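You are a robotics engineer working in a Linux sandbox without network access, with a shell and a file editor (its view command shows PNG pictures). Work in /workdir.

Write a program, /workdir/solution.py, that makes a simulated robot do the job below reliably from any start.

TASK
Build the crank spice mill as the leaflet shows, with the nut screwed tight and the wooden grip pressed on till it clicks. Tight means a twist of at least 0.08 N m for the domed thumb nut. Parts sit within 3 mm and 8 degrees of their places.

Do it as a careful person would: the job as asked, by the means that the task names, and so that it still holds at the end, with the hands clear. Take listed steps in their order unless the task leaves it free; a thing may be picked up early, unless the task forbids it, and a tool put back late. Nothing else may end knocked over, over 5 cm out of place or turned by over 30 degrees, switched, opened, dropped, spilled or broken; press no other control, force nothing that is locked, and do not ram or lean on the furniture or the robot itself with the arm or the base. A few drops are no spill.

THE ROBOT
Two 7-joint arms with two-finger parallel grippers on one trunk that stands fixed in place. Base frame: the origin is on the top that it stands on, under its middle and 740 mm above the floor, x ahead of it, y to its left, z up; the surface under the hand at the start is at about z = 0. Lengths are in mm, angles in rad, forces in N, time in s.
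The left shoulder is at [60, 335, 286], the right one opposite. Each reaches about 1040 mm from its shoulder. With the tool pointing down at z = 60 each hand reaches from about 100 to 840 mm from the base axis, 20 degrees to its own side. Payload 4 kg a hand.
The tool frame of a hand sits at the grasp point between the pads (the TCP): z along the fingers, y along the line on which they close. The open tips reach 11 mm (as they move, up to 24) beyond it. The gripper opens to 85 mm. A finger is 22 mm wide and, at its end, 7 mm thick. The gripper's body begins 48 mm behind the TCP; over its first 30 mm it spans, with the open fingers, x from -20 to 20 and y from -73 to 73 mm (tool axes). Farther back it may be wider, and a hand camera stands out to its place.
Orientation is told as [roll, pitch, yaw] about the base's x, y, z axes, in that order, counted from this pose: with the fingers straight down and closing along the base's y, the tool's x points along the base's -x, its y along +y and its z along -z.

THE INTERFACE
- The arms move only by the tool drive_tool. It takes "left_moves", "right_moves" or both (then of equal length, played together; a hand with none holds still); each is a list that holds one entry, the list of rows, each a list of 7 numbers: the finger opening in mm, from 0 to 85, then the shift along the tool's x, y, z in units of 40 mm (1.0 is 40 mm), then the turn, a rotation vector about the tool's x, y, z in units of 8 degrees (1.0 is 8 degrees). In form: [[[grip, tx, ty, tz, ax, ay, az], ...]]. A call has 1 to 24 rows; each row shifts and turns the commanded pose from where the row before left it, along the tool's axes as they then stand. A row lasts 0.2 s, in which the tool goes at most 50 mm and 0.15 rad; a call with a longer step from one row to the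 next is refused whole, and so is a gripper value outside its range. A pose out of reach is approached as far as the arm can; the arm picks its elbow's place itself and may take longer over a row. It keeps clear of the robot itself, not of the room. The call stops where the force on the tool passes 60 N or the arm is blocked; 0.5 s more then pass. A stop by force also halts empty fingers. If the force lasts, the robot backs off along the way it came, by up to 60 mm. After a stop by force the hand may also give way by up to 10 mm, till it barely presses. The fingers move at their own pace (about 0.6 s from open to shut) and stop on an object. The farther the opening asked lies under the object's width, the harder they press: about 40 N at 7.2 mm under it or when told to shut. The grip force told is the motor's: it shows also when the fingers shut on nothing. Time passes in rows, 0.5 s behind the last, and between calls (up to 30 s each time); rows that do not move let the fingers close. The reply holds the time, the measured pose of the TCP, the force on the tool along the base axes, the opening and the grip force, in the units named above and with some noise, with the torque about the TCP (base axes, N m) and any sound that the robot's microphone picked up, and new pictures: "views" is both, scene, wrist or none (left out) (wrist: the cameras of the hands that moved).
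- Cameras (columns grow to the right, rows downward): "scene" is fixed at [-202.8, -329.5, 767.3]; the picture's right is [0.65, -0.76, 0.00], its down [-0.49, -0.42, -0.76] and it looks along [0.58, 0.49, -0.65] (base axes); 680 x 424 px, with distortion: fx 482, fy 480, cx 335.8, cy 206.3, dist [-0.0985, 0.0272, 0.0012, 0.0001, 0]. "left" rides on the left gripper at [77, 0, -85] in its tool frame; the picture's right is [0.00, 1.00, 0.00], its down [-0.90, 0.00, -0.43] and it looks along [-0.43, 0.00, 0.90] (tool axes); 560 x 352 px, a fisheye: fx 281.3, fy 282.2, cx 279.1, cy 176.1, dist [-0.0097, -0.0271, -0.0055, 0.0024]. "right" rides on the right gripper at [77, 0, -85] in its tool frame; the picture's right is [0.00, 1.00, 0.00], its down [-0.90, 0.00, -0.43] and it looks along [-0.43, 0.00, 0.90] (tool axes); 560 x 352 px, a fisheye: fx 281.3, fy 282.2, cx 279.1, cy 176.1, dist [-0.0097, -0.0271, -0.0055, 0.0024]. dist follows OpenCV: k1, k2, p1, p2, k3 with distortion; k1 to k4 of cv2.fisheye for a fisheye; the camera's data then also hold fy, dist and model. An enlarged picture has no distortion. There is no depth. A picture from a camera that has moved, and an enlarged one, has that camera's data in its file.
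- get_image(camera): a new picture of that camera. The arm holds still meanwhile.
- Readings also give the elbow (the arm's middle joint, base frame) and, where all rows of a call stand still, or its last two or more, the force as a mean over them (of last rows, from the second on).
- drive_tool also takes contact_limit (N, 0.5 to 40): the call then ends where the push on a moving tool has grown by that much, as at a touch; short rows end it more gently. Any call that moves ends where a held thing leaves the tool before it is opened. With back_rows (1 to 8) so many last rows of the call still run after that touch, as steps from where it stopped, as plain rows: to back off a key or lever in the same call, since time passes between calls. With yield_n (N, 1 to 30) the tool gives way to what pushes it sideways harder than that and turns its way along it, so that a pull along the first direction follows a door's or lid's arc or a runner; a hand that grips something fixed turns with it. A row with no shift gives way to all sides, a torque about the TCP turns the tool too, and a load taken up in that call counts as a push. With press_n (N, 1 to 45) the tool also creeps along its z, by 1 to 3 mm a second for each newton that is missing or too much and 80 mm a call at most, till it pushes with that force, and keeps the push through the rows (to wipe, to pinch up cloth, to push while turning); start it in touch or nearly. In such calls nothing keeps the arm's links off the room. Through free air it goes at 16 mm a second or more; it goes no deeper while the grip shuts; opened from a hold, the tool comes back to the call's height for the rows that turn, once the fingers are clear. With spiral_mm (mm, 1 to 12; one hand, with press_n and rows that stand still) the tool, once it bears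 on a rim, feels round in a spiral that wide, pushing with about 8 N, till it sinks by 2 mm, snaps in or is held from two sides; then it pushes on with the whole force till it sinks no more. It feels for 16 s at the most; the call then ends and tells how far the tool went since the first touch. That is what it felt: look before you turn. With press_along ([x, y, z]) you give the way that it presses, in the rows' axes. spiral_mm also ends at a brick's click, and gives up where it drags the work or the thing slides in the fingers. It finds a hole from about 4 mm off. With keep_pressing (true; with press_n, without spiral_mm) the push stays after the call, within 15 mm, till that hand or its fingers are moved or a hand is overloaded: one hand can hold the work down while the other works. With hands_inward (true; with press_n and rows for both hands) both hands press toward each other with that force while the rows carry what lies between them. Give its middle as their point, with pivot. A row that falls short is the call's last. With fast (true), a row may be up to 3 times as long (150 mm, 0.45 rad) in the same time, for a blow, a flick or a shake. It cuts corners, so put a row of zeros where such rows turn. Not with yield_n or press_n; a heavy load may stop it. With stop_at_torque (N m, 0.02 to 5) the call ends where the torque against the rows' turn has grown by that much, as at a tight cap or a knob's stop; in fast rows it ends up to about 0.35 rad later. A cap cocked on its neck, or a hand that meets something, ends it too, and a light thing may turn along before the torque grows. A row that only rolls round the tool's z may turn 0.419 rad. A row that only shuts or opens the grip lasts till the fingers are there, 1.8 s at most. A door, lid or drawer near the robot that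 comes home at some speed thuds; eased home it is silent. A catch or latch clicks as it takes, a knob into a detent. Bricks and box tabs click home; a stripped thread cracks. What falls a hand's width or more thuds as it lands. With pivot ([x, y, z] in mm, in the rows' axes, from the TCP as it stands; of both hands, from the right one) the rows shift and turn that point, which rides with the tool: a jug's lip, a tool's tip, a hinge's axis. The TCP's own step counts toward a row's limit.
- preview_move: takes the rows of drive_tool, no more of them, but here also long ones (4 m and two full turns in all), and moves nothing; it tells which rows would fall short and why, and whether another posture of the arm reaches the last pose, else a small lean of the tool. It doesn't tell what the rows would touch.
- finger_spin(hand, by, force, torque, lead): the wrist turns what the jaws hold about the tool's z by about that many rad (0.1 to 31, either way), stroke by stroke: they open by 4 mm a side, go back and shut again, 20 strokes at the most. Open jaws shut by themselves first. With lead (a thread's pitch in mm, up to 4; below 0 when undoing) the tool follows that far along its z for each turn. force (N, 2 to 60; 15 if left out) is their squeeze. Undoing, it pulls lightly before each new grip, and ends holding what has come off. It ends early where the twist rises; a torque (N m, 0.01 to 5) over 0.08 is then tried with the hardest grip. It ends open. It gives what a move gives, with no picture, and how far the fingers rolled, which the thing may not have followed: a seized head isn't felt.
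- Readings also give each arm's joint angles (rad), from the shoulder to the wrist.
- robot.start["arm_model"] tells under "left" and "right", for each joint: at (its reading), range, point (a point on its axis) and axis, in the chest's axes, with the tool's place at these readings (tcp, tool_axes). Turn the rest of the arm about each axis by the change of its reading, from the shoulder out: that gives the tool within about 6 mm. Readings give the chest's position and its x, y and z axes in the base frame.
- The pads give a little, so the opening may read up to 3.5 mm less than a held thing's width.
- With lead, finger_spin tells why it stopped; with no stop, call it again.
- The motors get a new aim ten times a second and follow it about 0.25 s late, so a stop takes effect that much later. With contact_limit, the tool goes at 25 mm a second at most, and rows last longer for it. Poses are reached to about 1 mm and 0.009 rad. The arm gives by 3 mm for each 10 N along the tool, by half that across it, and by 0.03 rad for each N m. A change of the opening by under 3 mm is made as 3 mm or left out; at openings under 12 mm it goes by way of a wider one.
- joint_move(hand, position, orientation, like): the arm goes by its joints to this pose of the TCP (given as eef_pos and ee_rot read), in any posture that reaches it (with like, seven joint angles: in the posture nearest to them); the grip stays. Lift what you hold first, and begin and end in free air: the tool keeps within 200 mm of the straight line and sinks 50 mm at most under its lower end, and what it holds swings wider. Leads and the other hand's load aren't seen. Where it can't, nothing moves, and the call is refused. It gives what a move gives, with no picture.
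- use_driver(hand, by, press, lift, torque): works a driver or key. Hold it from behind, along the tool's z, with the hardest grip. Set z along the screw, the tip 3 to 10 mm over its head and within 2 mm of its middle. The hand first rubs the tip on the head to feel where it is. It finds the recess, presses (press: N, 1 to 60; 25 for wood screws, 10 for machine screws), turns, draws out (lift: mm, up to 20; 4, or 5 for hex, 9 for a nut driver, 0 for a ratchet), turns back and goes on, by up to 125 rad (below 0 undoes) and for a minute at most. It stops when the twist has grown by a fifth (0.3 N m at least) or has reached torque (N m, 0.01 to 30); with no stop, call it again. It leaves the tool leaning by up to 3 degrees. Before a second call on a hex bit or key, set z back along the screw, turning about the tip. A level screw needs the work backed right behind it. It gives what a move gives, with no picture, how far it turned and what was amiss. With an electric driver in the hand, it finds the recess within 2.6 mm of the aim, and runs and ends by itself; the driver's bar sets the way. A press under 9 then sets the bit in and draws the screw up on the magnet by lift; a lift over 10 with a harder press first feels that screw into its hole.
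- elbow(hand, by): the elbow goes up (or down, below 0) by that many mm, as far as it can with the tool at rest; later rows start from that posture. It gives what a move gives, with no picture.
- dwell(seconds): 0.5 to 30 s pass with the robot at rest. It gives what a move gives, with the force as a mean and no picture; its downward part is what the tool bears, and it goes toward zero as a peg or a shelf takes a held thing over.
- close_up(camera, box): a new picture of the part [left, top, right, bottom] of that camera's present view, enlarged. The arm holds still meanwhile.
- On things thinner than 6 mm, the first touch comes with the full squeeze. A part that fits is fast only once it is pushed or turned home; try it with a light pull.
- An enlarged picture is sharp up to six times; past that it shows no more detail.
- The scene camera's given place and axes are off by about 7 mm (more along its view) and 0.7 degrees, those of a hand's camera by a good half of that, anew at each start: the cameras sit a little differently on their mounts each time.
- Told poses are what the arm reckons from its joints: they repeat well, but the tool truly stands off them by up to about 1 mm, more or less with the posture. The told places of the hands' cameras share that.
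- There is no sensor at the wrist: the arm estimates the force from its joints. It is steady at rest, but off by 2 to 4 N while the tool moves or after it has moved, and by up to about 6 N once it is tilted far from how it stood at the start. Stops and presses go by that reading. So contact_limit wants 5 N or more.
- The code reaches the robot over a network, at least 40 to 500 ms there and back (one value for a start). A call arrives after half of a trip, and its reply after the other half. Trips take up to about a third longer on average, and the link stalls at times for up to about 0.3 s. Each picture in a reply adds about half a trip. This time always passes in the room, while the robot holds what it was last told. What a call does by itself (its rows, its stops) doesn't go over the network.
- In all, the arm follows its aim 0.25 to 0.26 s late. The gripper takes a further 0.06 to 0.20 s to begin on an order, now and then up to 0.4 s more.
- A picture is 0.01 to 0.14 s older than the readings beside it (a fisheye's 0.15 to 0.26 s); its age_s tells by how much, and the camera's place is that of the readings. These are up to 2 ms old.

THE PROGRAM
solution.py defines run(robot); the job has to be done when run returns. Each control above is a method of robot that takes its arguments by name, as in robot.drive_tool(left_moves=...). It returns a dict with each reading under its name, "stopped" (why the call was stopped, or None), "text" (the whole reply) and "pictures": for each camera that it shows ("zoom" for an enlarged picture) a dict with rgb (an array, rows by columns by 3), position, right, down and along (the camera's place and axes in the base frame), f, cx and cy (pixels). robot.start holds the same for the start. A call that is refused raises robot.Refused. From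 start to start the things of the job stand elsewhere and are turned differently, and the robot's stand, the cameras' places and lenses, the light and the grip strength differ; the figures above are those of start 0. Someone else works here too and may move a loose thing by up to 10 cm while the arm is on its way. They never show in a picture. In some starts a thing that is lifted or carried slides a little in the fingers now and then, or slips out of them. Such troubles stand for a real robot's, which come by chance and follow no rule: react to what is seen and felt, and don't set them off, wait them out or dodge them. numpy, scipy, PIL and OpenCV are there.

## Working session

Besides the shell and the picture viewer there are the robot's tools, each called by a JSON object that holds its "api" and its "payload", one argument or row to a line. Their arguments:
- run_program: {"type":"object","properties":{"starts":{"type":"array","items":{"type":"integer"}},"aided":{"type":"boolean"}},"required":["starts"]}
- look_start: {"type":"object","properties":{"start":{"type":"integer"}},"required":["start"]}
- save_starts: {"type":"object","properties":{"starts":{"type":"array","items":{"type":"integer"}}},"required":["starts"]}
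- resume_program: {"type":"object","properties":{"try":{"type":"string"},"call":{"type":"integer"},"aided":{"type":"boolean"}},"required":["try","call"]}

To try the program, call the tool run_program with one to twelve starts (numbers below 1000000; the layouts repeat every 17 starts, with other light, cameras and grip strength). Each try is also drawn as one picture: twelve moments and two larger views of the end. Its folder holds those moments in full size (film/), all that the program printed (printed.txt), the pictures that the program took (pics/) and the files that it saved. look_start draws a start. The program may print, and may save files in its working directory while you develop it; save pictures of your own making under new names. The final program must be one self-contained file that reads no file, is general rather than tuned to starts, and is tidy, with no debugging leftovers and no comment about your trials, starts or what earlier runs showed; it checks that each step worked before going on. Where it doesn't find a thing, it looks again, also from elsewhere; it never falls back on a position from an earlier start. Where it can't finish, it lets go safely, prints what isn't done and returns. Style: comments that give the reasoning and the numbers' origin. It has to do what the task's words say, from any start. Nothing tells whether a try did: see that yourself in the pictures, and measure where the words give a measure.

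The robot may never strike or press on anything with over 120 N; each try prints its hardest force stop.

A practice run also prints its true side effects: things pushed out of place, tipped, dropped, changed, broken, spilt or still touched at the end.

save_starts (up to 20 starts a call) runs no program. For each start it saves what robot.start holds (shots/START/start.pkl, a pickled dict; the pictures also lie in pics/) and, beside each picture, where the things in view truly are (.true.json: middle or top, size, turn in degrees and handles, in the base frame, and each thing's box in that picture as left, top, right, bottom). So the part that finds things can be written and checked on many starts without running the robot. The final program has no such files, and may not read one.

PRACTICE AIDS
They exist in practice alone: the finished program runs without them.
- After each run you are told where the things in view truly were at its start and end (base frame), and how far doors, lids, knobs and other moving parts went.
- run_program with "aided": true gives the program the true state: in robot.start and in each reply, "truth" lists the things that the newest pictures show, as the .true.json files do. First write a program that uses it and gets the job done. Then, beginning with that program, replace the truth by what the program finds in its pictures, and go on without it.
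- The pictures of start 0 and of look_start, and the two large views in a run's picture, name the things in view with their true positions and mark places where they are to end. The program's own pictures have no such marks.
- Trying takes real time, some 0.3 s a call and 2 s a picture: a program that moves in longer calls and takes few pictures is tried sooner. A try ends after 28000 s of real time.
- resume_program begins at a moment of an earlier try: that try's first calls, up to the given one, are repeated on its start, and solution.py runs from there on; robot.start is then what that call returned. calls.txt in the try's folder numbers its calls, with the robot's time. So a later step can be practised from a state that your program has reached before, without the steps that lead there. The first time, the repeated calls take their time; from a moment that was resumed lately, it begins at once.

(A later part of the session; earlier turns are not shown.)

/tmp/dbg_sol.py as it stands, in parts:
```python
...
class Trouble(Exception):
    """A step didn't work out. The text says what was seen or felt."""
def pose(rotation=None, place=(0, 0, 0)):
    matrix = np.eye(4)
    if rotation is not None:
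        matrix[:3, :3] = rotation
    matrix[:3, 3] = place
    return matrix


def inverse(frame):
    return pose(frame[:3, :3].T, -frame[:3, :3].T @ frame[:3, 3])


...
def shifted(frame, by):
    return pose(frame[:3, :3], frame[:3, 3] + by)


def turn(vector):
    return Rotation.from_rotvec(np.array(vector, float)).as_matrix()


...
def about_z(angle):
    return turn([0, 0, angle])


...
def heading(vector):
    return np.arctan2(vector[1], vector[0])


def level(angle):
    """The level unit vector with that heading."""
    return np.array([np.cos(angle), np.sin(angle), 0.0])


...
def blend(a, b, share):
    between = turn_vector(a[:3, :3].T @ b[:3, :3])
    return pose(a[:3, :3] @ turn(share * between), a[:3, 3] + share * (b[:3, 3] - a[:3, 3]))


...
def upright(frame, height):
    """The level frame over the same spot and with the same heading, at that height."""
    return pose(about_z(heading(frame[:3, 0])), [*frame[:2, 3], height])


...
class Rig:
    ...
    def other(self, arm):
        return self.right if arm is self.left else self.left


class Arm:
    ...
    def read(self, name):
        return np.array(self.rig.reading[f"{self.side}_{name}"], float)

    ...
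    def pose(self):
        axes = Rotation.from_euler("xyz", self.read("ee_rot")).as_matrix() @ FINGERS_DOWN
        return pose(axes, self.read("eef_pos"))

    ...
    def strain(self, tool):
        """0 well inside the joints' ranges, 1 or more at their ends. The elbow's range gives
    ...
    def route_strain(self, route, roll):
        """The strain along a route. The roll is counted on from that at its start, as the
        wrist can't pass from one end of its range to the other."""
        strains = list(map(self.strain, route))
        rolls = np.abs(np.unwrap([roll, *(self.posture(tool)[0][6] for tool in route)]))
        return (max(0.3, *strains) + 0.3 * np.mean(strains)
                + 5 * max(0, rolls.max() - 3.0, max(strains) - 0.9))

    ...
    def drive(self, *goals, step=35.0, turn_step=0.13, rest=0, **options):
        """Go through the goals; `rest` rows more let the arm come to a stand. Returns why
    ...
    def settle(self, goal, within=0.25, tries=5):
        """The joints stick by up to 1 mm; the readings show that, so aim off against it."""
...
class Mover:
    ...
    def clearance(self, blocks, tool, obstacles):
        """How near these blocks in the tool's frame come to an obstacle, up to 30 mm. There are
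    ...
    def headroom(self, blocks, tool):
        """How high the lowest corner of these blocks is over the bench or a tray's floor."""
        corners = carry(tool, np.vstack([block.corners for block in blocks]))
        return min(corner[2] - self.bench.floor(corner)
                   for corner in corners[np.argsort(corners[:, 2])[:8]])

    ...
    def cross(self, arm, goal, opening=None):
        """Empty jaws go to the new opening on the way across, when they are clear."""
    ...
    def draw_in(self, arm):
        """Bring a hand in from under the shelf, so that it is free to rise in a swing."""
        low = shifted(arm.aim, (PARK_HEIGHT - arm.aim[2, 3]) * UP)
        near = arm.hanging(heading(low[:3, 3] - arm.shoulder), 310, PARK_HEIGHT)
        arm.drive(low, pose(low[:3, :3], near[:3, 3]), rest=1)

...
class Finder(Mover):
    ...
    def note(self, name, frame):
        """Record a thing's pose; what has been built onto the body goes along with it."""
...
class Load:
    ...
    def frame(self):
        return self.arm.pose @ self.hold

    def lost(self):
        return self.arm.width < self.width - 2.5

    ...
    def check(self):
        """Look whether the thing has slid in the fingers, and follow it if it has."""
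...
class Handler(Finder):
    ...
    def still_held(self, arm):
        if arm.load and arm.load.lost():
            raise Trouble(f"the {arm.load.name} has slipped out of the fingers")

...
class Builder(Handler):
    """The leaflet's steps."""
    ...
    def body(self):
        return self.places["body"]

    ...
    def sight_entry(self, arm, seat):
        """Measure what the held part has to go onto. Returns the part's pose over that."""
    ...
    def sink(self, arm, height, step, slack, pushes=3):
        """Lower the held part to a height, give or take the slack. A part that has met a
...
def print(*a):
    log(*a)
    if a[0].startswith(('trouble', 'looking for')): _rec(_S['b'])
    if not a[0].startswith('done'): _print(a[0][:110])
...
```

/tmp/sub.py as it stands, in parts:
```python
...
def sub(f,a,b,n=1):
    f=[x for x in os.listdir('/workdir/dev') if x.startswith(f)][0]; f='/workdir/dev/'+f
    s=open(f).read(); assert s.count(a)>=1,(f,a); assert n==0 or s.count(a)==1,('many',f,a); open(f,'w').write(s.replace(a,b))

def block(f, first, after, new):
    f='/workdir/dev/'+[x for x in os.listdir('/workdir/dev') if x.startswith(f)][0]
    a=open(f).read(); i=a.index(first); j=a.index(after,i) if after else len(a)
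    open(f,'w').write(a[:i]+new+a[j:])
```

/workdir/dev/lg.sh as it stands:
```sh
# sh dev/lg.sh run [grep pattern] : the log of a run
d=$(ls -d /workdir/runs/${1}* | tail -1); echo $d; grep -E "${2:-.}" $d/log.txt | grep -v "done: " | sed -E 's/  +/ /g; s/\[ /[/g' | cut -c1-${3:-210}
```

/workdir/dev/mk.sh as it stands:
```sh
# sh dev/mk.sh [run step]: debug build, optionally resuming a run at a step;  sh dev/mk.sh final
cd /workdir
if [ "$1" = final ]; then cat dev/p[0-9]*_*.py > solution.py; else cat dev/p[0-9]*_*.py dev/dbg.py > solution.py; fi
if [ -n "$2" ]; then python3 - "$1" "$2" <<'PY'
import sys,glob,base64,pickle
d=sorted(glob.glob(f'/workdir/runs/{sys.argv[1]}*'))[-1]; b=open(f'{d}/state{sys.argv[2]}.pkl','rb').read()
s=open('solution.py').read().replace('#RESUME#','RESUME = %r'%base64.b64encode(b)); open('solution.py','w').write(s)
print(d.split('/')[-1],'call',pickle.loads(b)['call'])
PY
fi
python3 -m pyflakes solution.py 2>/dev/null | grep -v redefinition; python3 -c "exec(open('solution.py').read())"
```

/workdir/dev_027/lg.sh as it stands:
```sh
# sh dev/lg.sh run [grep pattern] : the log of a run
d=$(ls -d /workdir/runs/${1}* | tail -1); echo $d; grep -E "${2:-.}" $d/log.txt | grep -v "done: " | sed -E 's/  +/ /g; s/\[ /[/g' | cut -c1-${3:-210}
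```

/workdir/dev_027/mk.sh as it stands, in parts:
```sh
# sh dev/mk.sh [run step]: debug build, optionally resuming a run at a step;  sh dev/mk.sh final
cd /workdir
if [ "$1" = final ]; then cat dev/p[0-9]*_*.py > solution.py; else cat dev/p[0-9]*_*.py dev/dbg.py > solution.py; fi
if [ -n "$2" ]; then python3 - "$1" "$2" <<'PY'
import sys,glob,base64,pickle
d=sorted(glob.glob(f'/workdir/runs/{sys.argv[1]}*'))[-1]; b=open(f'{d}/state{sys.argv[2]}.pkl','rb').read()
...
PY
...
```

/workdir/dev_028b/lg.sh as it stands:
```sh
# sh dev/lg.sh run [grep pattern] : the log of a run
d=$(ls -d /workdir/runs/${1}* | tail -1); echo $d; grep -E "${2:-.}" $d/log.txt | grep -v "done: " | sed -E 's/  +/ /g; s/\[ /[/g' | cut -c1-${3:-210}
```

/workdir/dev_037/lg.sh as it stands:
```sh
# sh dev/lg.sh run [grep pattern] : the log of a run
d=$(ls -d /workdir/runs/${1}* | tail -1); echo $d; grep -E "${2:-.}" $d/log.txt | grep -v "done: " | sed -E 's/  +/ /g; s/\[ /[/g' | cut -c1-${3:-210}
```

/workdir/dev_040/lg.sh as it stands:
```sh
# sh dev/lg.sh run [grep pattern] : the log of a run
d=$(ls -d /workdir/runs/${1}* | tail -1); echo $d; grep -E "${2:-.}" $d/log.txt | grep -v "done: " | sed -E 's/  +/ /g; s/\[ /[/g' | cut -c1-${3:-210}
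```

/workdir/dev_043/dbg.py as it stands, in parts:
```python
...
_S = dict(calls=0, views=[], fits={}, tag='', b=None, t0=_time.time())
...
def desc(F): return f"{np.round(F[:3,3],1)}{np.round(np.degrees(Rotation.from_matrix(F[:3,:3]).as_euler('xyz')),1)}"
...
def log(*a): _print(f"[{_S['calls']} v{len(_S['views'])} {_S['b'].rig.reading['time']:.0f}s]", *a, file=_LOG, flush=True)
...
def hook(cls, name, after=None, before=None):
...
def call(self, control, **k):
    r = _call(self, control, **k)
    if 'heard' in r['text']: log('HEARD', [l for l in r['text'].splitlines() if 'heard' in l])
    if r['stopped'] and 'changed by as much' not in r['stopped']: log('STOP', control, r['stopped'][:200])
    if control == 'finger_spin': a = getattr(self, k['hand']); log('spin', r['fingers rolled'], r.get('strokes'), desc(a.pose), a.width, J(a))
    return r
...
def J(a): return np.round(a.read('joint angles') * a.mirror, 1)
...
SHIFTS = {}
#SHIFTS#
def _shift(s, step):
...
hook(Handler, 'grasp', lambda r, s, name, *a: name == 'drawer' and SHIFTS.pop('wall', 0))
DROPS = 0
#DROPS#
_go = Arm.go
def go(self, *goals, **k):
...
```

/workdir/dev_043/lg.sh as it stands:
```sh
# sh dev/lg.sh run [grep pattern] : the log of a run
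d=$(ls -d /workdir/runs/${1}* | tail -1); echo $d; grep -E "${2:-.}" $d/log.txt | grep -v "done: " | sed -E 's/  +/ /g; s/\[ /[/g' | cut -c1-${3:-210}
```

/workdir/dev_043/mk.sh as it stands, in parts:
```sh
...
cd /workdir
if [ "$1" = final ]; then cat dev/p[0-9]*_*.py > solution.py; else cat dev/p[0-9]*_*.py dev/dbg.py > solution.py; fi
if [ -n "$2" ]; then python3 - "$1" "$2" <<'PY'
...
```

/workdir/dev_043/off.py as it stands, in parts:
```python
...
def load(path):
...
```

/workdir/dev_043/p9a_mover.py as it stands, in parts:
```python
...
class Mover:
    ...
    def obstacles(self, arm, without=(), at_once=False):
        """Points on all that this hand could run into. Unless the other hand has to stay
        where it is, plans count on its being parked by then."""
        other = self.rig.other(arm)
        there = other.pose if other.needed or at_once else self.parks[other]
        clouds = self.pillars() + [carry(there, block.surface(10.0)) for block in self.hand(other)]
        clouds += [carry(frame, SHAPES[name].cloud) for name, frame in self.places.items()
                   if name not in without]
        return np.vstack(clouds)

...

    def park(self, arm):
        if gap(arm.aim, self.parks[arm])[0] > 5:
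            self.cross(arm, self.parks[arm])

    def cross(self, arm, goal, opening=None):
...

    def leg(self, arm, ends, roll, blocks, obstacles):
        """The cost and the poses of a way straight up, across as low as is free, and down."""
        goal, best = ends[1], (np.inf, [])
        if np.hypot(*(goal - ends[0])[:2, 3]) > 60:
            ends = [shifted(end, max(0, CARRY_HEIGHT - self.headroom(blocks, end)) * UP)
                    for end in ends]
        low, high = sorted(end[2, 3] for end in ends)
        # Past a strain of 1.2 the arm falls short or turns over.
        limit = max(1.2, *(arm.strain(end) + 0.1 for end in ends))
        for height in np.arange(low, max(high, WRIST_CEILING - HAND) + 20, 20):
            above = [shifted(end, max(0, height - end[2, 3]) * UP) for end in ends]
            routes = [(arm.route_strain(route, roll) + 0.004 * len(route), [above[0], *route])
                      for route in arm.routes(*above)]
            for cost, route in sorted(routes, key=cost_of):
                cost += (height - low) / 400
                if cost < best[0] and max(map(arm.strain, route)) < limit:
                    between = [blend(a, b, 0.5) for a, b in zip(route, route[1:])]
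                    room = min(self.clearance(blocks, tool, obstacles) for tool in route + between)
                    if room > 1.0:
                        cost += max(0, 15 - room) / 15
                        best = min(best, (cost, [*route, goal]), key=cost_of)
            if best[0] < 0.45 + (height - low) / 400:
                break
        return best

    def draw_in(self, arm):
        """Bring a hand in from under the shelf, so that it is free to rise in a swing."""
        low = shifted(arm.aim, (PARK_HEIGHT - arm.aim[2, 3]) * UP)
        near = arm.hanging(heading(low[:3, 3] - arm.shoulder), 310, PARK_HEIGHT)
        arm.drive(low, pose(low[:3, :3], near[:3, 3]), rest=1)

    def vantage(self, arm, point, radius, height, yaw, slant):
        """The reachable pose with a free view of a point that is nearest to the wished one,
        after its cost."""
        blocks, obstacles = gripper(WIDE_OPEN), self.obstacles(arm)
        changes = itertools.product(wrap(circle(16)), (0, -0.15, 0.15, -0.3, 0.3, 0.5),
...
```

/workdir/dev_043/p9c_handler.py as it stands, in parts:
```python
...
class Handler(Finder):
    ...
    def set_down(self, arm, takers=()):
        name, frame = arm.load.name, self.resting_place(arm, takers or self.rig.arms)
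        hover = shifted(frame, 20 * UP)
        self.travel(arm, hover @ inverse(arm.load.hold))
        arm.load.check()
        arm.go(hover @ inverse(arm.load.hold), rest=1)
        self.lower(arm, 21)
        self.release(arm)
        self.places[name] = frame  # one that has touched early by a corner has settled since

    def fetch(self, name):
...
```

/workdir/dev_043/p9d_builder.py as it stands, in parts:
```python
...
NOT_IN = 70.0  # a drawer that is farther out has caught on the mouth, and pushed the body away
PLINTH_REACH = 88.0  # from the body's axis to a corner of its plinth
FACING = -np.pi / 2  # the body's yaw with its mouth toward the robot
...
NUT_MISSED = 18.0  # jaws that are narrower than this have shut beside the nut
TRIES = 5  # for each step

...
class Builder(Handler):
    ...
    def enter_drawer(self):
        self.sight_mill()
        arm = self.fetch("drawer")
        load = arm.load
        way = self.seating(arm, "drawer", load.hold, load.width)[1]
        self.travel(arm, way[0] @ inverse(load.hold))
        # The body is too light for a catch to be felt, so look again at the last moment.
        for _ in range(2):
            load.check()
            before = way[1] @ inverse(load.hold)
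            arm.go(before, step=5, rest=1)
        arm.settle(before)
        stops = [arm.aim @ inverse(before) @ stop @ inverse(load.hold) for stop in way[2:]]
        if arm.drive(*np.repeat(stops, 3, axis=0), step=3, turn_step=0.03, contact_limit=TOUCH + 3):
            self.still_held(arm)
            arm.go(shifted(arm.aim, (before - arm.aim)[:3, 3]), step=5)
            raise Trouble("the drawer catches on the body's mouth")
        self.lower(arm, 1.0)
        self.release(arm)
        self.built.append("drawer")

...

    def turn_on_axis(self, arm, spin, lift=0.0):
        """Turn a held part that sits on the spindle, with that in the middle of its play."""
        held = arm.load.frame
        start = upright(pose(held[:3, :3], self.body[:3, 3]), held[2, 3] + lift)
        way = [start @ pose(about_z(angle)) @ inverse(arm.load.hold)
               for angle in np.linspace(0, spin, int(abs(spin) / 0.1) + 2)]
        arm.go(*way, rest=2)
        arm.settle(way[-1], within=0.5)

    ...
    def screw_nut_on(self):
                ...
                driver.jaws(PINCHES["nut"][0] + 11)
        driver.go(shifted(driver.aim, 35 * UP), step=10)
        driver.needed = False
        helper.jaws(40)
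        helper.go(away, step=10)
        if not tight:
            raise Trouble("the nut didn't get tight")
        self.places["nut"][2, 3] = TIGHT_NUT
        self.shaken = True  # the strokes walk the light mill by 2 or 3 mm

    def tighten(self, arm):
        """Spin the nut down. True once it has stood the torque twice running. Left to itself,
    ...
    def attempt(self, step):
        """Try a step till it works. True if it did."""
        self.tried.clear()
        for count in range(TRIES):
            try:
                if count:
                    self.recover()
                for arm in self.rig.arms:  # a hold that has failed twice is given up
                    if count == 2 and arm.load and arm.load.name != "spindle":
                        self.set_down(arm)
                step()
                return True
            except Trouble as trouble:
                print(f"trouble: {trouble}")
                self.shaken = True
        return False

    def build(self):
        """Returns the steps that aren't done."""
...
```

{"api": "resume_program", "payload": {
  "try": "043_start135",
  "call": 240,
  "aided": true
}}

```text
start 135: the program ran to its end; ended at 506 s after 3 calls; force stops 0; side effects: sm spindle is still touched; picture: runs/047_start135/film.png
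truly, at the start (base frame, mm): mill body middle [314.0, -89.0, 43.0], turned 131.0 degrees; grounds drawer middle [242.0, 101.0, 24.0], turned -88.0 degrees; ring burr middle [199.0, 201.0, 19.0], turned 59.0 degrees; burr spindle middle [421.0, 107.0, 78.0], turned -88.0 degrees; brass hopper middle [348.0, 205.0, 29.0], turned -88.0 degrees; hopper cover middle [206.0, -343.0, 17.0], turned -84.0 degrees; spacer collar middle [308.0, -306.0, 10.0], turned -84.0 degrees; setting ring middle [314.0, -361.0, 9.0], turned -84.0 degrees; crank arm middle [379.0, -384.0, 25.0], turned 124.0 degrees; domed thumb nut middle [320.0, -418.0, 14.0], turned -84.0 degrees; crank grip middle [169.0, -429.0, 21.0], turned -69.0 degrees; leaflet middle [595.0, -131.0, 133.0], turned -90.0 degrees; burr tray middle [320.0, 154.0, 8.0], turned -88.0 degrees; crank tray middle [289.0, -364.0, 7.0], turned -84.0 degrees
truly, at the end (base frame, mm): mill body middle [402.0, -89.0, 43.0], turned -89.0 degrees; grounds drawer middle [382.0, -90.0, 32.0], turned -89.0 degrees; ring burr middle [402.0, -89.0, 83.0], turned 30.0 degrees; burr spindle middle [458.0, 397.0, 171.0], turned 12.0 degrees; brass hopper middle [348.0, 205.0, 29.0], turned -88.0 degrees; hopper cover middle [206.0, -343.0, 17.0], turned -84.0 degrees; spacer collar middle [308.0, -306.0, 10.0], turned -84.0 degrees; setting ring middle [314.0, -361.0, 9.0], turned -84.0 degrees; crank arm middle [379.0, -384.0, 25.0], turned 124.0 degrees; domed thumb nut middle [320.0, -418.0, 14.0], turned -84.0 degrees; crank grip middle [169.0, -429.0, 21.0], turned -69.0 degrees; crank tray middle [289.0, -364.0, 7.0], turned -84.0 degrees; burr tray middle [320.0, 154.0, 8.0], turned -88.0 degrees
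None ['stopped', 'text', 'time', "left joints allow a turn about the tool's z of", 'chest position', 'chest axes', 'stops so far', 'truth', 'pictures', 'arm_model']
every row is in reach
```

```bash
cd /workdir; cat > solution.py <<'E'
def run(robot):
    print(robot.start["text"][:1100])
    robot.get_image(camera="scene"); robot.get_image(camera="right")
E
```

```text
(no output)
```

{"api": "resume_program", "payload": {
  "try": "043_start135",
  "call": 239,
  "aided": true
}}

```text
start 135: the program ran to its end; ended at 502 s after 2 calls; force stops 0; side effects: sm spindle is still touched; picture: runs/048_start135/film.png
truly, at the start (base frame, mm): mill body middle [314.0, -89.0, 43.0], turned 131.0 degrees; grounds drawer middle [242.0, 101.0, 24.0], turned -88.0 degrees; ring burr middle [199.0, 201.0, 19.0], turned 59.0 degrees; burr spindle middle [421.0, 107.0, 78.0], turned -88.0 degrees; brass hopper middle [348.0, 205.0, 29.0], turned -88.0 degrees; hopper cover middle [206.0, -343.0, 17.0], turned -84.0 degrees; spacer collar middle [308.0, -306.0, 10.0], turned -84.0 degrees; setting ring middle [314.0, -361.0, 9.0], turned -84.0 degrees; crank arm middle [379.0, -384.0, 25.0], turned 124.0 degrees; domed thumb nut middle [320.0, -418.0, 14.0], turned -84.0 degrees; crank grip middle [169.0, -429.0, 21.0], turned -69.0 degrees; leaflet middle [595.0, -131.0, 133.0], turned -90.0 degrees; burr tray middle [320.0, 154.0, 8.0], turned -88.0 degrees; crank tray middle [289.0, -364.0, 7.0], turned -84.0 degrees
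truly, at the end (base frame, mm): mill body middle [402.0, -89.0, 43.0], turned -89.0 degrees; grounds drawer middle [382.0, -90.0, 32.0], turned -89.0 degrees; ring burr middle [402.0, -89.0, 83.0], turned 30.0 degrees; burr spindle middle [486.0, 90.0, 190.0], turned -24.0 degrees; brass hopper middle [348.0, 205.0, 29.0], turned -88.0 degrees; hopper cover middle [206.0, -343.0, 17.0], turned -84.0 degrees; spacer collar middle [308.0, -306.0, 10.0], turned -84.0 degrees; setting ring middle [314.0, -361.0, 9.0], turned -84.0 degrees; crank arm middle [379.0, -384.0, 25.0], turned 124.0 degrees; domed thumb nut middle [320.0, -418.0, 14.0], turned -84.0 degrees; crank grip middle [169.0, -429.0, 21.0], turned -69.0 degrees; crank tray middle [289.0, -364.0, 7.0], turned -84.0 degrees; leaflet middle [595.0, -131.0, 133.0], turned -90.0 degrees; burr tray middle [320.0, 154.0, 8.0], turned -88.0 degrees
time: 501.4
left_eef_pos: [487.9, 89.3, 283.8]
left_ee_rot: [0.013, 0.012, 2.709]
left_force: [0.6, 0.5, -1.4]
left_wrist_torque: [0.02, 0.07, 0.2]
left_grip_width: 4.4
left_grasp_force: 40.6
left_joint angles: [0.668, 0.447, 0.264, 1.367, -0.129, 1.332, 0.031]
left_elbow: [206.9, 220.9, 665.0]
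right_eef_pos: [296.1, -559.5, 245.3]
right_ee_rot: [0.0, 0.0, 2.37]
right_force: [0.5, 0.4, -2.1]
right_wrist_torque: [-0.08, 0.28, 0.02]
right_grip_width: 84.7
right_grasp_force: 0.1
right_joint angles: [-0.391, 0.122, 0.433, 1.951, -0.058, 1.08, 0.075]
right_elbow: [108.0, -355.9, 702.9]
left joints allow a turn about the tool's z of: [3.316, -3.84]
the left forearm leant on something, up to 24 N
chest position: [-0.1, -0.1, 285.8]
chest axes: [[1.0, 0.0, 0.0], [0.0, 1.0, 0.0], [0.0, 0.0, 1.0]]
stops so far: 1
stopped in row 13 (left hand): the arm was blocked; the commanded pose is now the measured one
```

```bash
cd /workdir; python3 - <<'E'
exec(open('/tmp/sub.py').read())
block('p9a','    def leg(self, arm, ends, roll, blocks, obstacles):','    def draw_in(self, arm):','''    def leg(self, arm, ends, roll, blocks, obstacles):
        """The cost and the poses of a way straight up, across as low as is free, and down."""
        goal, best = ends[1], (np.inf, [])
        at_start = self.clearance(blocks, ends[0], obstacles)
        if np.hypot(*(goal - ends[0])[:2, 3]) > 60:
            ends = [shifted(end, max(0, CARRY_HEIGHT - self.headroom(blocks, end)) * UP)
                    for end in ends]
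        low, high = sorted(end[2, 3] for end in ends)
        top = max(high, WRIST_CEILING - HAND)
        # Past a strain of 1.2 the arm falls short or turns over.
        limit = max(1.2, *(arm.strain(end) + 0.1 for end in ends))
        for height in [*np.arange(low, top, 20), top]:
            above = [shifted(end, max(0, height - end[2, 3]) * UP) for end in ends]
            routes = [(arm.route_strain(route, roll) + 0.004 * len(route), [above[0], *route])
                      for route in arm.routes(*above)]
            for cost, route in sorted(routes, key=cost_of):
                cost += (height - low) / 400
                if cost < best[0] and max(map(arm.strain, route)) < limit:
                    cost += self.crowding(blocks, route, obstacles, at_start)
                    best = min(best, (cost, [*route, goal]), key=cost_of)
            if best[0] < 0.45 + (height - low) / 400:
                break
        return best

    def crowding(self, blocks, route, obstacles, at_start):
        """The cost of passing near to things on a route. As a last resort, a hand that has no
        room at the start may leave in a way that brings it no nearer."""
        tools = [blend(a, b, share) for a, b in zip(route, route[1:]) for share in (0, 0.5)]
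        rooms = np.array([self.clearance(blocks, tool, obstacles) for tool in tools + route[-1:]])
        leaving = np.logical_and.accumulate((at_start - 1 < rooms) & (rooms <= 1))
        if leaving[-1] or np.any(rooms[~leaving] <= 1):
            return np.inf
        return max(0, 15 - rooms.min()) / 15 + 3 * leaving[0]

''')
sub('p9a','''        there = other.pose if other.needed or at_once else self.parks[other]
''','''        there = other.pose if other.needed or at_once else self.berth(other)
''')
sub('p9a','''    def park(self, arm):
        if gap(arm.aim, self.parks[arm])[0] > 5:
            self.cross(arm, self.parks[arm])
''','''    def berth(self, arm):
        """Where a hand waits. With a load, which may slip out, it stays well over the bench."""
        park = self.parks[arm]
        beyond = park[1, 3] - np.clip(park[1, 3], self.middle - 420, self.middle + 420)
        return shifted(park, [0, -beyond, 0]) if arm.load else park

    def park(self, arm):
        if gap(arm.aim, self.berth(arm))[0] > 5:
            self.cross(arm, self.berth(arm))
''')
sub('p9d','''                print(f"trouble: {trouble}")
                self.shaken = True
''','''                print(f"trouble: {trouble}")
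                # A hand that still holds its part measures the mill itself at the next try.
                self.shaken |= count > 0 or all(not arm.load or arm.load.lost()
                                                for arm in self.rig.arms)
''')
sub('p9d','''            arm.go(shifted(arm.aim, (before - arm.aim)[:3, 3]), step=5)
            raise Trouble''','''            self.shaken = True
            arm.go(shifted(arm.aim, (before - arm.aim)[:3, 3]), step=5)
            raise Trouble''')
sub('p9d','TRIES = 5 ','TRIES = 6 ')
sub('p9d','''        load.check()
        entry = self.sight_entry(arm, seat)
        tool = entry @ inverse(load.hold)
        arm.go(shifted(tool, 6 * UP), tool, step=15, rest=1)
        arm.settle(tool)
''','''        planned = load.hold
        load.check()
        if gap(planned, load.hold)[1] > 0.15:  # the hand would lean farther than it has room to
            raise Trouble(f"the {name} has swung in the fingers")
        entry = self.sight_entry(arm, seat)
        tool = entry @ inverse(load.hold)
        arm.go(shifted(tool, 6 * UP), tool, step=15, rest=1)
        arm.settle(tool)
        if name == "ring burr":
            self.dip_in(arm, entry)
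''')
sub('p9d','''    def turn_on_axis(self, arm, spin, lift=0.0):''','''    def dip_in(self, arm, entry):
        """The ring burr has 0.6 mm of play, while the camera may misjudge its distance by 2 mm.
        So it dips one edge into the hole, well clear of the side, leans on that side (the light
        body gives way), and straightens there. The hand tips toward upright for that."""
        side = level(heading(arm.aim[:3, 0]))
        side *= 1 if arm.aim[:3, 2] @ side > 0.05 else -1
        edge = RING_FOOT * side
        way = [pose(turn(lean * np.cross(UP, side)),
                    [*entry[:2, 3], height] + edge + farther * side)
               @ pose(entry[:3, :3], -edge) @ inverse(arm.load.hold)
               for farther, height, lean in ((-3, 89, 0.2), (-3, 83, 0.2), (2.5, 83, 0.2),
                                             (2.5, 83, 0))]
        arm.go(way[0], rest=1)
        arm.settle(way[0], within=0.4)
        over = arm.aim
        stops = [over @ inverse(way[0]) @ stop for stop in way[1:]]
        if arm.drive(*np.repeat(stops, 2, axis=0), step=2, turn_step=0.04, contact_limit=2 * TOUCH):
            self.still_held(arm)
            arm.go(shifted(arm.aim, 12 * UP), step=8)
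            raise Trouble("the ring burr catches on the hole's rim")
        self.note("body", shifted(self.body, 2 * side))

    def turn_on_axis(self, arm, spin, lift=0.0):''')
sub('p9d','''PLINTH_REACH = 88.0''','''RING_FOOT = 19.8  # the radius of the ring burr where it goes into the body
PLINTH_REACH = 88.0''')
s=open('dev/dbg.py').read()
s=s.replace("    if r['stopped'] and 'changed","    if 'leant' in r['text']: log('LEANT', [l for l in r['text'].splitlines() if 'leant' in l], [desc(a.pose) for a in self.arms])\n    if r['stopped'] and 'changed",1)
s=s.replace("DROPS = 0\n","""_dip = Builder.dip_in
def dip_in(s, arm, entry):
    e = SHIFTS.get('ring', (0, 0, 0)); h = level(heading(arm.aim[:3, 0])); hold = arm.load.hold
    if e == 'any': a = _S['rng'].uniform(0, 6.28); e = (2 * np.cos(a), np.sin(a), _S['rng'].uniform(-1, 1))
    arm.load.hold = inverse(arm.pose) @ shifted(arm.load.frame, -(e[0] * h + e[1] * np.cross(UP, h) + e[2] * UP))
    try: _dip(s, arm, entry)
    finally: log('dipped', np.round(e, 1), desc(arm.load.frame), 'F', arm.read('force'), 'body', desc(s.body)); arm.load.hold = hold
Builder.dip_in = dip_in
DROPS = 0
""",1)
open('dev/dbg.py','w').write(s)
E
sh dev/mk.sh 044_start130 3; sed -i "s/#SHIFTS#/SHIFTS = {'end': 5}/" solution.py
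```

```text
044_start130 call 204
```

{"api": "resume_program", "payload": {
  "try": "044_start130",
  "call": 204,
  "aided": true
}}

```text
start 130: the program ran to its end; ended at 531 s after 61 calls; force stops 0; side effects: none; picture: runs/049_start130/film.png
truly, at the start (base frame, mm): mill body middle [371.0, 91.0, 43.0], turned 79.0 degrees; grounds drawer middle [196.0, 282.0, 24.0], turned -97.0 degrees; ring burr middle [199.0, 387.0, 19.0], turned -97.0 degrees; burr spindle middle [375.0, 260.0, 78.0], turned -97.0 degrees; brass hopper middle [318.0, 367.0, 29.0], turned -97.0 degrees; hopper cover middle [234.0, -135.0, 17.0], turned -166.0 degrees; spacer collar middle [351.0, -130.0, 10.0], turned -90.0 degrees; setting ring middle [351.0, -185.0, 9.0], turned -90.0 degrees; crank arm middle [366.0, -70.0, 12.0], turned -5.0 degrees; domed thumb nut middle [351.0, -243.0, 14.0], turned -90.0 degrees; crank grip middle [156.0, -237.0, 17.0], turned 105.0 degrees; burr tray middle [282.0, 321.0, 8.0], turned -97.0 degrees; leaflet middle [586.0, 40.0, 133.0], turned -90.0 degrees; crank tray middle [326.0, -185.0, 7.0], turned -90.0 degrees
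truly, at the end (base frame, mm): mill body middle [393.0, 91.0, 43.0], turned -90.0 degrees; grounds drawer middle [373.0, 91.0, 32.0], turned -90.0 degrees; ring burr middle [393.0, 91.0, 83.0], turned -156.0 degrees; burr spindle middle [393.0, 91.0, 125.0], turned -30.0 degrees; brass hopper middle [318.0, 367.0, 29.0], turned -97.0 degrees; hopper cover middle [234.0, -135.0, 17.0], turned -166.0 degrees; spacer collar middle [351.0, -130.0, 10.0], turned -90.0 degrees; setting ring middle [351.0, -185.0, 9.0], turned -90.0 degrees; crank arm middle [366.0, -70.0, 12.0], turned -5.0 degrees; domed thumb nut middle [351.0, -243.0, 14.0], turned -90.0 degrees; crank grip middle [156.0, -237.0, 17.0], turned 105.0 degrees; leaflet middle [586.0, 40.0, 133.0], turned -90.0 degrees; crank tray middle [326.0, -185.0, 7.0], turned -90.0 degrees; burr tray middle [282.0, 321.0, 8.0], turned -97.0 degrees
gave up seeking
```

```bash
cd /workdir; sh dev/lg.sh 049 . 190
```

```text
/workdir/runs/049_start130
[206 v0 433s] STEP 3 real 340s
[212 v2 449s] inspect left ring burr True [0.61 0.59] [200.2 387.1 4. ][0. 0. 0.] TRUE d[-1.2 -0.1 0. ] yaw -97 tilt 0
[212 v2 449s] grasp ring burr left cost 0.45 [204.1 388.2 47.5][180. 25.8 15. ] open 67 strain 0.35
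[219 v4 459s] held ring burr w 51.1 [0.68] [200.4 386.5 4.7][0.5 -0. -0.2] J [0.2 0.6 -0.2 2.4 0.1 0.6 -0.2] TRUE d[-0.4 0.8 -0.2] yaw -97 tilt 0
[222 v5 466s] check ring burr 0.7 TRUE d[0.6 0.3 -0.1] yaw -157 tilt 0
[223 v6 466s] entry [0.54] [393.3 90. 0. ][0. 0. -89.7] TRUE d[-0.3 1. -0. ] yaw -90 tilt 0
[236 v6 484s] dipped [0 0 0] [391.8 90.8 83.3][0.2 -0.2 -59.7] F [-1.3 1.1 -0.8] body [391.9 91.4 0. ][0. 0. -89.7]
[237 v6 488s] lower True [392.1 91. 68.4][0.2 -0.2 -59.7] F [-1.5 0.9 -0.4]
[237 v6 488s] release ring burr [392.1 91. 68.4][0.2 -0.2 -59.7] J [-0.6 0.8 0.2 1.4 -0.1 1.4 -0. ]
[239 v6 490s] STEP 4 real 405s
[246 v9 499s] inspect left spindle True [0.59] [375.3 259.4 5. ][0. 0. -5.4] TRUE d[-0.3 0.6 -0.3] yaw -97 tilt 0
[246 v9 499s] grasp spindle left cost 0.0 [375.3 259.4 155.6][-180. 0. -95.4] open 20.9 strain 0.0
[252 v11 507s] held spindle w 6.0 [0.62] [375.8 258.7 5.7][-0.3 -0.2 -5.5] J [0.3 0.3 0.6 2.1 -0.3 0.8 -1.1] TRUE d[-0.6 0.6 -0.5] yaw -96 tilt 0
[255 v12 514s] check spindle 0.59 TRUE d[0. 1.3 -0.8] yaw -31 tilt 1
[256 v13 514s] entry [0.57] [393.2 90.6 0. ][0. 0. -90.] TRUE d[-0.2 0.4 -0. ] yaw -90 tilt 0
[261 v13 523s] lower False [393.5 90.3 63.9][-0.2 -0.1 60. ] F [-0.6 0.8 -0.5]
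[263 v13 528s] lower True [392.5 89.4 51.7][0. 0.3 60. ] F [-0.4 0.8 0.8]
[263 v13 528s] release spindle [392.5 89.4 51.7][0. 0.3 60. ] J [-0.2 0.4 0.6 1.8 -0.3 1. 0.3]
```

```bash
cd /workdir; cat > /tmp/stress.py <<'E'

_put = Builder.put_on
def put_on(s, name):
    arm = _put(s, name)
    if name != 'ring burr': return arm
    load = arm.load; seat = load.frame
    for e in STRESS:
        arm.go(shifted(arm.aim, (96 - load.frame[2, 3]) * UP), step=5)
        over = pose(seat[:3, :3], [*s.body[:2, 3], 96]) @ inverse(load.hold)
        arm.go(shifted(over, about_z(heading(over[:3, 0])) @ [-32, 0, 0]), rest=2)
        load.check(); entry = s.sight_entry(arm, upright(seat, 68)); tool = entry @ inverse(load.hold)
        arm.go(shifted(tool, 6 * UP), tool, step=15, rest=1)
        SHIFTS['ring'] = e
        try: s.dip_in(arm, entry); s.sink(arm, 68, 1.2, 3.5)
        except Trouble as t: log('FAILED', e, t)
    return arm
Builder.put_on = put_on
STRESS = [(2, 0, 0), (-2, 0, 0), (0, 1.5, 0), (0, -1.5, 0), (2, 1, 1.2), (-2, -1, 1.2), (2, -1, -1.2), (-2, 1, -1.2), (3, 0, 0), (-3, 0, 0), (0, 2.5, 0), (0, -2.5, 0), (0, 0, 0)]
E
sh dev/mk.sh 044_start130 3; sed -i "s/#SHIFTS#/SHIFTS = {'end': 4}/" solution.py; cat /tmp/stress.py >> solution.py
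```

```text
044_start130 call 204
```

{"api": "resume_program", "payload": {
  "try": "044_start130",
  "call": 204,
  "aided": true
}}

```text
start 130: the program ran to its end; ended at 727 s after 180 calls; force stops 0; side effects: none; picture: runs/050_start130/film.png
truly, at the start (base frame, mm): mill body middle [371.0, 91.0, 43.0], turned 79.0 degrees; grounds drawer middle [196.0, 282.0, 24.0], turned -97.0 degrees; ring burr middle [199.0, 387.0, 19.0], turned -97.0 degrees; burr spindle middle [375.0, 260.0, 78.0], turned -97.0 degrees; brass hopper middle [318.0, 367.0, 29.0], turned -97.0 degrees; hopper cover middle [234.0, -135.0, 17.0], turned -166.0 degrees; spacer collar middle [351.0, -130.0, 10.0], turned -90.0 degrees; setting ring middle [351.0, -185.0, 9.0], turned -90.0 degrees; crank arm middle [366.0, -70.0, 12.0], turned -5.0 degrees; domed thumb nut middle [351.0, -243.0, 14.0], turned -90.0 degrees; crank grip middle [156.0, -237.0, 17.0], turned 105.0 degrees; burr tray middle [282.0, 321.0, 8.0], turned -97.0 degrees; leaflet middle [586.0, 40.0, 133.0], turned -90.0 degrees; crank tray middle [326.0, -185.0, 7.0], turned -90.0 degrees
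truly, at the end (base frame, mm): mill body middle [381.0, 93.0, 43.0], turned -91.0 degrees; grounds drawer middle [361.0, 93.0, 32.0], turned -91.0 degrees; ring burr middle [381.0, 93.0, 83.0], turned -106.0 degrees; burr spindle middle [375.0, 260.0, 78.0], turned -97.0 degrees; brass hopper middle [318.0, 367.0, 29.0], turned -97.0 degrees; hopper cover middle [234.0, -135.0, 17.0], turned -166.0 degrees; spacer collar middle [351.0, -130.0, 10.0], turned -90.0 degrees; setting ring middle [351.0, -185.0, 9.0], turned -90.0 degrees; crank arm middle [366.0, -70.0, 12.0], turned -5.0 degrees; domed thumb nut middle [351.0, -243.0, 14.0], turned -90.0 degrees; crank grip middle [156.0, -237.0, 17.0], turned 105.0 degrees; leaflet middle [586.0, 40.0, 133.0], turned -90.0 degrees; burr tray middle [282.0, 321.0, 8.0], turned -97.0 degrees; crank tray middle [326.0, -185.0, 7.0], turned -90.0 degrees
gave up seeking
```

```bash
cd /workdir; sh dev/lg.sh 050 'check|entry|dipped|lower|FAILED|trouble' 150 | sed -E 's/^\[[0-9]+ v[0-9]+ [0-9]+s\] //'
```

```text
/workdir/runs/050_start130
check ring burr 0.71 TRUE d[1. 0.4 0.2] yaw -112 tilt 0
entry [0.52] [393.8 90.7 0. ][0. 0. -89.9] TRUE d[-0.8 0.3 -0. ] yaw -90 tilt 0
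dipped [0 0 0] [391.7 90.8 82.7][0. 0. -14.9] F [0.1 1.5 -2. ] body [391.8 90.7 0. ][0. 0. -89.9]
lower True [391.3 91. 68.3][0. -0.1 -14.9] F [-0.5 0.8 -1. ]
check ring burr 0.69 TRUE d[1.2 0.6 0. ] yaw -111 tilt 0
entry [0.41] [393.5 91.1 0. ][0. 0. -89.9] TRUE d[-0.5 -0.1 -0. ] yaw -90 tilt 0
dipped [2 0 0] [390.7 91. 82. ][0.1 0.3 -14.9] F [-1.3 -0.8 -0.7] body [391.5 91.1 0. ][0. 0. -89.9]
lower False [392.5 91.2 68.2][-0. 0.1 -14.9] F [-2.2 2.4 3.9]
check ring burr 0.7 TRUE d[0.6 0.6 -0.1] yaw -111 tilt 1
entry [0.42] [393.5 91.1 0. ][0. 0. -89.9] TRUE d[-0.5 -0.1 -0. ] yaw -90 tilt 0
dipped [-2 0 0] [391.1 91.2 82.9][-0.1 -0. -15.2] F [-0.3 -1.2 -0.5] body [391.5 91.1 0. ][0. 0. -89.9]
lower False [390.4 91.4 68.2][-0.1 -0.1 -15.2] F [0.3 2.6 3.8]
check ring burr 0.63 SLID [2.8 1.3 -0.2][2.2 -3.5 -0.1] TRUE d[0.9 0.7 -0.2] yaw -107 tilt 4
entry [0.34] [393.3 91.8 0. ][0. 0. -89.9] TRUE d[-0.3 0.2 -0. ] yaw -90 tilt 0
dipped [0. 1.5 0. ] [390.6 91.6 82.8][-0. -0.2 -14.7] F [-0.5 -0.4 -1.4] body [391.3 91.8 0. ][0. 0. -89.9]
lower False [390.7 93.1 68.1][0.1 -0.2 -14.8] F [0. 2.9 3.5]
check ring burr 0.65 SLID [3.1 1.4 -0.2][2.4 -4. -0.1] TRUE d[1.3 0.6 -0.6] yaw -106 tilt 1
entry [0.43] [392.3 92.3 0. ][0. 0. -90.] TRUE d[-0.3 0.7 -0. ] yaw -91 tilt 0
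dipped [0. -1.5 0. ] [389.5 92.4 82.7][0.1 -0.1 -15.1] F [-0.7 0.8 -1.4] body [390.3 92.4 0. ][0. 0. -90.]
lower False [389.8 90.3 68.4][-0.1 0. -15.2] F [-1.1 2.3 2.6]
check ring burr 0.64 SLID [3.3 1.4 -0.2][2.4 -4.3 -0.1] TRUE d[0.9 1.1 -0.5] yaw -106 tilt 0
entry [0.37] [391.8 92.3 0. ][0. 0. -90.1] TRUE d[-0.8 -0.3 -0. ] yaw -91 tilt 0
dipped [2. 1. 1.2] [389.4 92. 83.3][0.1 -0.4 -14.9] F [-0.3 -0.7 -0.7] body [389.8 92.3 0. ][0. 0. -90.1]
lower True [391.6 93. 68.4][0. -0.3 -14.9] F [-1. 1. -1.3]
check ring burr 0.64 SLID [3.1 1.4 -0.2][2.3 -4. -0.1] TRUE d[1. 1.2 -0.7] yaw -106 tilt 0
entry [0.41] [391.8 92.5 0. ][0. 0. -90.2] TRUE d[-0.8 0.5 -0. ] yaw -91 tilt 0
dipped [-2. -1. 1.2] [389. 92.7 82.7][0.3 -0.1 -15. ] F [-1.1 0.4 -1.2] body [389.8 92.5 0. ][0. 0. -90.2]
lower True [387.3 91.3 68.5][0. 0.1 -15. ] F [-0.2 1.4 -0.1]
check ring burr 0.63 SLID [3.3 1.5 -0.2][2.5 -4.3 -0. ] TRUE d[1.1 0.4 -0.3] yaw -106 tilt 0
entry [0.43] [389.1 92.2 0. ][0. 0. -90.4] TRUE d[-0.1 -0.2 -0. ] yaw -91 tilt 0
dipped [2. -1. -1.2] [387.2 92.3 82.7][-0.3 0.2 -14.9] F [-0.1 0.2 -1.3] body [387.1 92.2 0. ][0. 0. -90.4]
lower False [389.1 90.3 68.1][-0.1 0.1 -14.9] F [-2. 1.3 3.6]
check ring burr 0.65 SLID [3.4 1.5 -0.2][2.6 -4.6 -0.1] TRUE d[0.5 0.9 -0.5] yaw -106 tilt 0
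entry [0.44] [389.3 92.2 0. ][0. 0. -90.5] TRUE d[-0.3 -0.2 -0. ] yaw -91 tilt 0
dipped [-2. 1. -1.2] [386.6 92.3 82.6][0.1 0.1 -15. ] F [-0.7 -0.2 -0.9] body [387.3 92.2 0. ][0. 0. -90.5]
lower True [384.5 92.9 68.3][0.1 -0. -15. ] F [-1.2 1.6 0.2]
check ring burr 0.65 SLID [3.5 1.5 -0.2][2.6 -4.7 -0.1] TRUE d[0.9 0.9 -0.1] yaw -106 tilt 0
entry [0.48] [386.1 93.3 0. ][0. 0. -90.5] TRUE d[-0.1 -0.3 -0. ] yaw -91 tilt 0
dipped [3 0 0] [383.4 93. 82.9][-0.1 0.1 -15. ] F [-1.7 1.9 -1. ] body [384.1 93.3 0. ][0. 0. -90.5]
lower True [386.3 92.5 68.5][-0.1 -0. -15. ] F [-0.7 1.8 -0.3]
check ring burr 0.64 SLID [3.6 1.6 -0.1][2.7 -4.8 -0.1] TRUE d[0.1 0.3 -0.4] yaw -106 tilt 0
entry [0.64] [386.6 92.9 0. ][0. 0. -90.6] TRUE d[-0.6 0.1 -0. ] yaw -91 tilt 0
dipped [-3 0 0] [384. 92.9 82.6][0.1 -0.1 -14.7] F [-0.9 1.3 -1.1] body [384.6 92.9 0. ][0. 0. -90.6]
lower False [380.5 92.7 68.2][-0.1 -0. -14.8] F [-1.6 2. 4. ]
check ring burr 0.62 SLID [3.5 1.5 -0.2][2.7 -5. -0.1] TRUE d[0.7 0.4 0.1] yaw -106 tilt 0
entry [0.48] [382.7 93.4 0. ][0. 0. -90.5] TRUE d[-0.7 -0.4 -0. ] yaw -91 tilt 0
dipped [0. 2.5 0. ] [380.5 93.8 86. ][0.4 -0.1 -14.8] F [-2.1 1.6 7.4] body [380.7 93.5 0. ][0. 0. -90.5]
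lower True [381. 95.6 84.8][0.4 -0.2 -14.8] F [-1. 0.5 -1.3]
lower True [381.5 96.1 84.6][0.5 -0.2 -14.9] F [-1.1 1.6 -0.6]
lower True [381.4 95.9 84.6][0.5 -0.2 -14.9] F [-1. 1.7 -1. ]
FAILED (0, 2.5, 0) the ring burr catches 16.6 mm over its seat
check ring burr 0.57 SLID [2.6 2.4 0.7][4.9 -4.2 -0.1] TRUE d[0.8 0.4 -0.4] yaw -106 tilt 2
entry [0.39] [382.8 93.2 0. ][0. 0. -90.4] TRUE d[-0.8 -0.2 -0. ] yaw -91 tilt 0
dipped [0. -2.5 0. ] [380.1 93.8 83. ][-0. -0. -15.2] F [-1.4 1.7 -2.2] body [380.8 93.3 0. ][0. 0. -90.4]
lower True [379.2 91.6 68.7][0.2 0.3 -15.1] F [-1.6 1.2 -0.7]
check ring burr 0.62 SLID [3.3 2.5 1. ][4.9 -4.5 -0.1] TRUE d[0.8 1. 0. ] yaw -106 tilt 0
entry [0.49] [382.3 92.9 0. ][0. 0. -90.4] TRUE d[-0.3 0.1 -0. ] yaw -91 tilt 0
dipped [0 0 0] [380.4 92.8 83.1][-0.1 -0.2 -15.2] F [-0.8 1.5 -2.4] body [380.3 93. 0. ][0. 0. -90.4]
lower True [380.2 92.8 69.2][-0.1 -0.3 -15.1] F [-1.3 0.6 -1.6]
```

```bash
cd /workdir; sh dev/mk.sh final; python3 dev/unused.py; awk 'length>100' solution.py; export OMP_NUM_THREADS=1; (python3 dev/kin.py 0 1 2 3 4 5 6 7 8 > /tmp/k1.txt 2>&1 &  python3 dev/kin.py 9 10 11 12 13 14 15 16 > /tmp/k2.txt 2>&1; wait); cat /tmp/k1.txt /tmp/k2.txt | grep -v '^     body' | cut -c1-130
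```

```text
unused ['run']
seating {'hold', 'name', 'arm', 'width'}
undefined set()
Still running in the background as job /tmp/bash_jobs.1000/db308de76da8 (pid 6180).
```

```bash
cd /workdir; cat /tmp/k1.txt /tmp/k2.txt | grep -v '^     body' | cut -c1-130
```

```text
0 OK 82s calls 293 t 753 worst (0.57, 'left', 'cover', [353.0, 198.0, 265.0], [-0.4, 0.1, 0.0, 1.9, -0.0, 1.1, -0.1], 432) 
1 OK 86s calls 316 t 847 worst (0.59, 'left', 'survey', [371.0, 300.0, 250.0], [-0.1, 0.1, 0.0, 2.0, 0.0, 1.1, 0.0], 416) 
2 OK 74s calls 287 t 745 worst (0.59, 'left', 'survey', [371.0, 297.0, 250.0], [-0.1, 0.1, 0.0, 2.0, 0.0, 1.1, 0.0], 416) 
     draw:l ring:r spin:l hopp:l cove:r coll:r sett:r cran:r cran:r nut:r grip:r0.5 nut:r
3 OK 80s calls 289 t 747 worst (0.73, 'right', 'press_grip_on', [212.0, -342.0, 258.0], [-0.0, 0.1, 0.0, 2.1, 0.0, 1.5, 0.0], 382)
4 OK 79s calls 299 t 776 worst (0.53, 'left', 'slide_drawer_in', [272.0, 304.0, 159.0], [-0.1, 0.1, 0.0, 2.3, 0.0, 0.8, 0.0], 304)
5 OK 77s calls 306 t 783 worst (0.73, 'left', 'survey', [267.0, 162.0, 209.0], [-0.6, 0.1, 0.0, 2.2, 0.1, 1.0, 1.1], 360) 
6 OK 82s calls 297 t 799 worst (0.59, 'left', 'survey', [371.0, 299.0, 250.0], [-0.1, 0.1, 0.0, 2.0, 0.0, 1.1, 0.0], 416) 
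7 OK 91s calls 313 t 814 worst (0.68, 'left', 'crank', [445.0, -47.0, 243.0], [-0.8, 0.9, 0.0, 0.7, -0.0, 1.9, 1.0], 690) 
8 OK 65s calls 307 t 801 worst (0.61, 'left', 'slide_drawer_in', [293.0, 402.0, 164.0], [0.3, 0.1, 0.0, 2.3, 0.0, 0.7, -0.2], 308)
9 OK 79s calls 284 t 761 worst (0.58, 'right', 'press_grip_on', [212.0, -375.0, 121.0], [-0.4, 0.2, 0.0, 2.4, -0.1, 0.8, -0.2], 27
10 OK 80s calls 301 t 808 worst (0.89, 'right', 'setting ring', [346.0, -317.0, 249.0], [0.0, 0.0, 0.0, 2.0, -0.0, 1.1, -0.8], 396
11 OK 77s calls 319 t 839 worst (0.79, 'right', 'press_grip_on', [161.0, -236.0, 36.0], [0.5, 0.6, 0.0, 2.5, -0.2, 0.5, -0.0], 267
12 OK 98s calls 309 t 804 worst (0.89, 'left', 'cover', [348.0, 268.0, 265.0], [-0.2, 0.0, 0.0, 2.0, 0.0, 1.1, -0.1], 413) 
13 OK 65s calls 300 t 788 worst (0.57, 'left', 'survey', [371.0, 285.0, 250.0], [-0.1, 0.1, 0.0, 2.0, 0.0, 1.1, 0.0], 417) 
14 OK 81s calls 303 t 788 worst (0.76, 'right', 'crank', [359.0, -430.0, 252.0], [-0.2, 0.0, 0.0, 2.0, 0.2, 1.0, 0.1], 402) 
15 OK 71s calls 312 t 826 worst (0.81, 'left', 'crank', [234.0, 103.0, 237.0], [-0.9, 0.0, 0.0, 2.1, -0.0, 1.0, -1.2], 387) 
16 OK 72s calls 292 t 785 worst (0.84, 'right', 'collar', [275.0, -347.0, 242.0], [0.2, 0.0, 0.0, 2.1, 0.2, 1.2, 0.6], 376) 
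```

```bash
cd /workdir; python3 - <<'E'
s=open('dev/dbg.py').read()
s=s.replace("DROPS = 0\n","""def _fail(s, *a):
    if SHIFTS.get('fail', 0) > 0: SHIFTS['fail'] -= 1; raise Trouble('failed on purpose')
hook(Builder, 'sight_entry', before=_fail)
hook(Mover, 'park', lambda r, s, arm: arm.load and log('berth', arm.side, desc(arm.pose), J(arm)))
DROPS = 0
""",1)
open('dev/dbg.py','w').write(s)
E
sh dev/mk.sh 044_start135 4; sed -i "s/#SHIFTS#/SHIFTS = {'end': 5, 'fail': 2}/" solution.py
```

```text
044_start135 call 223
```

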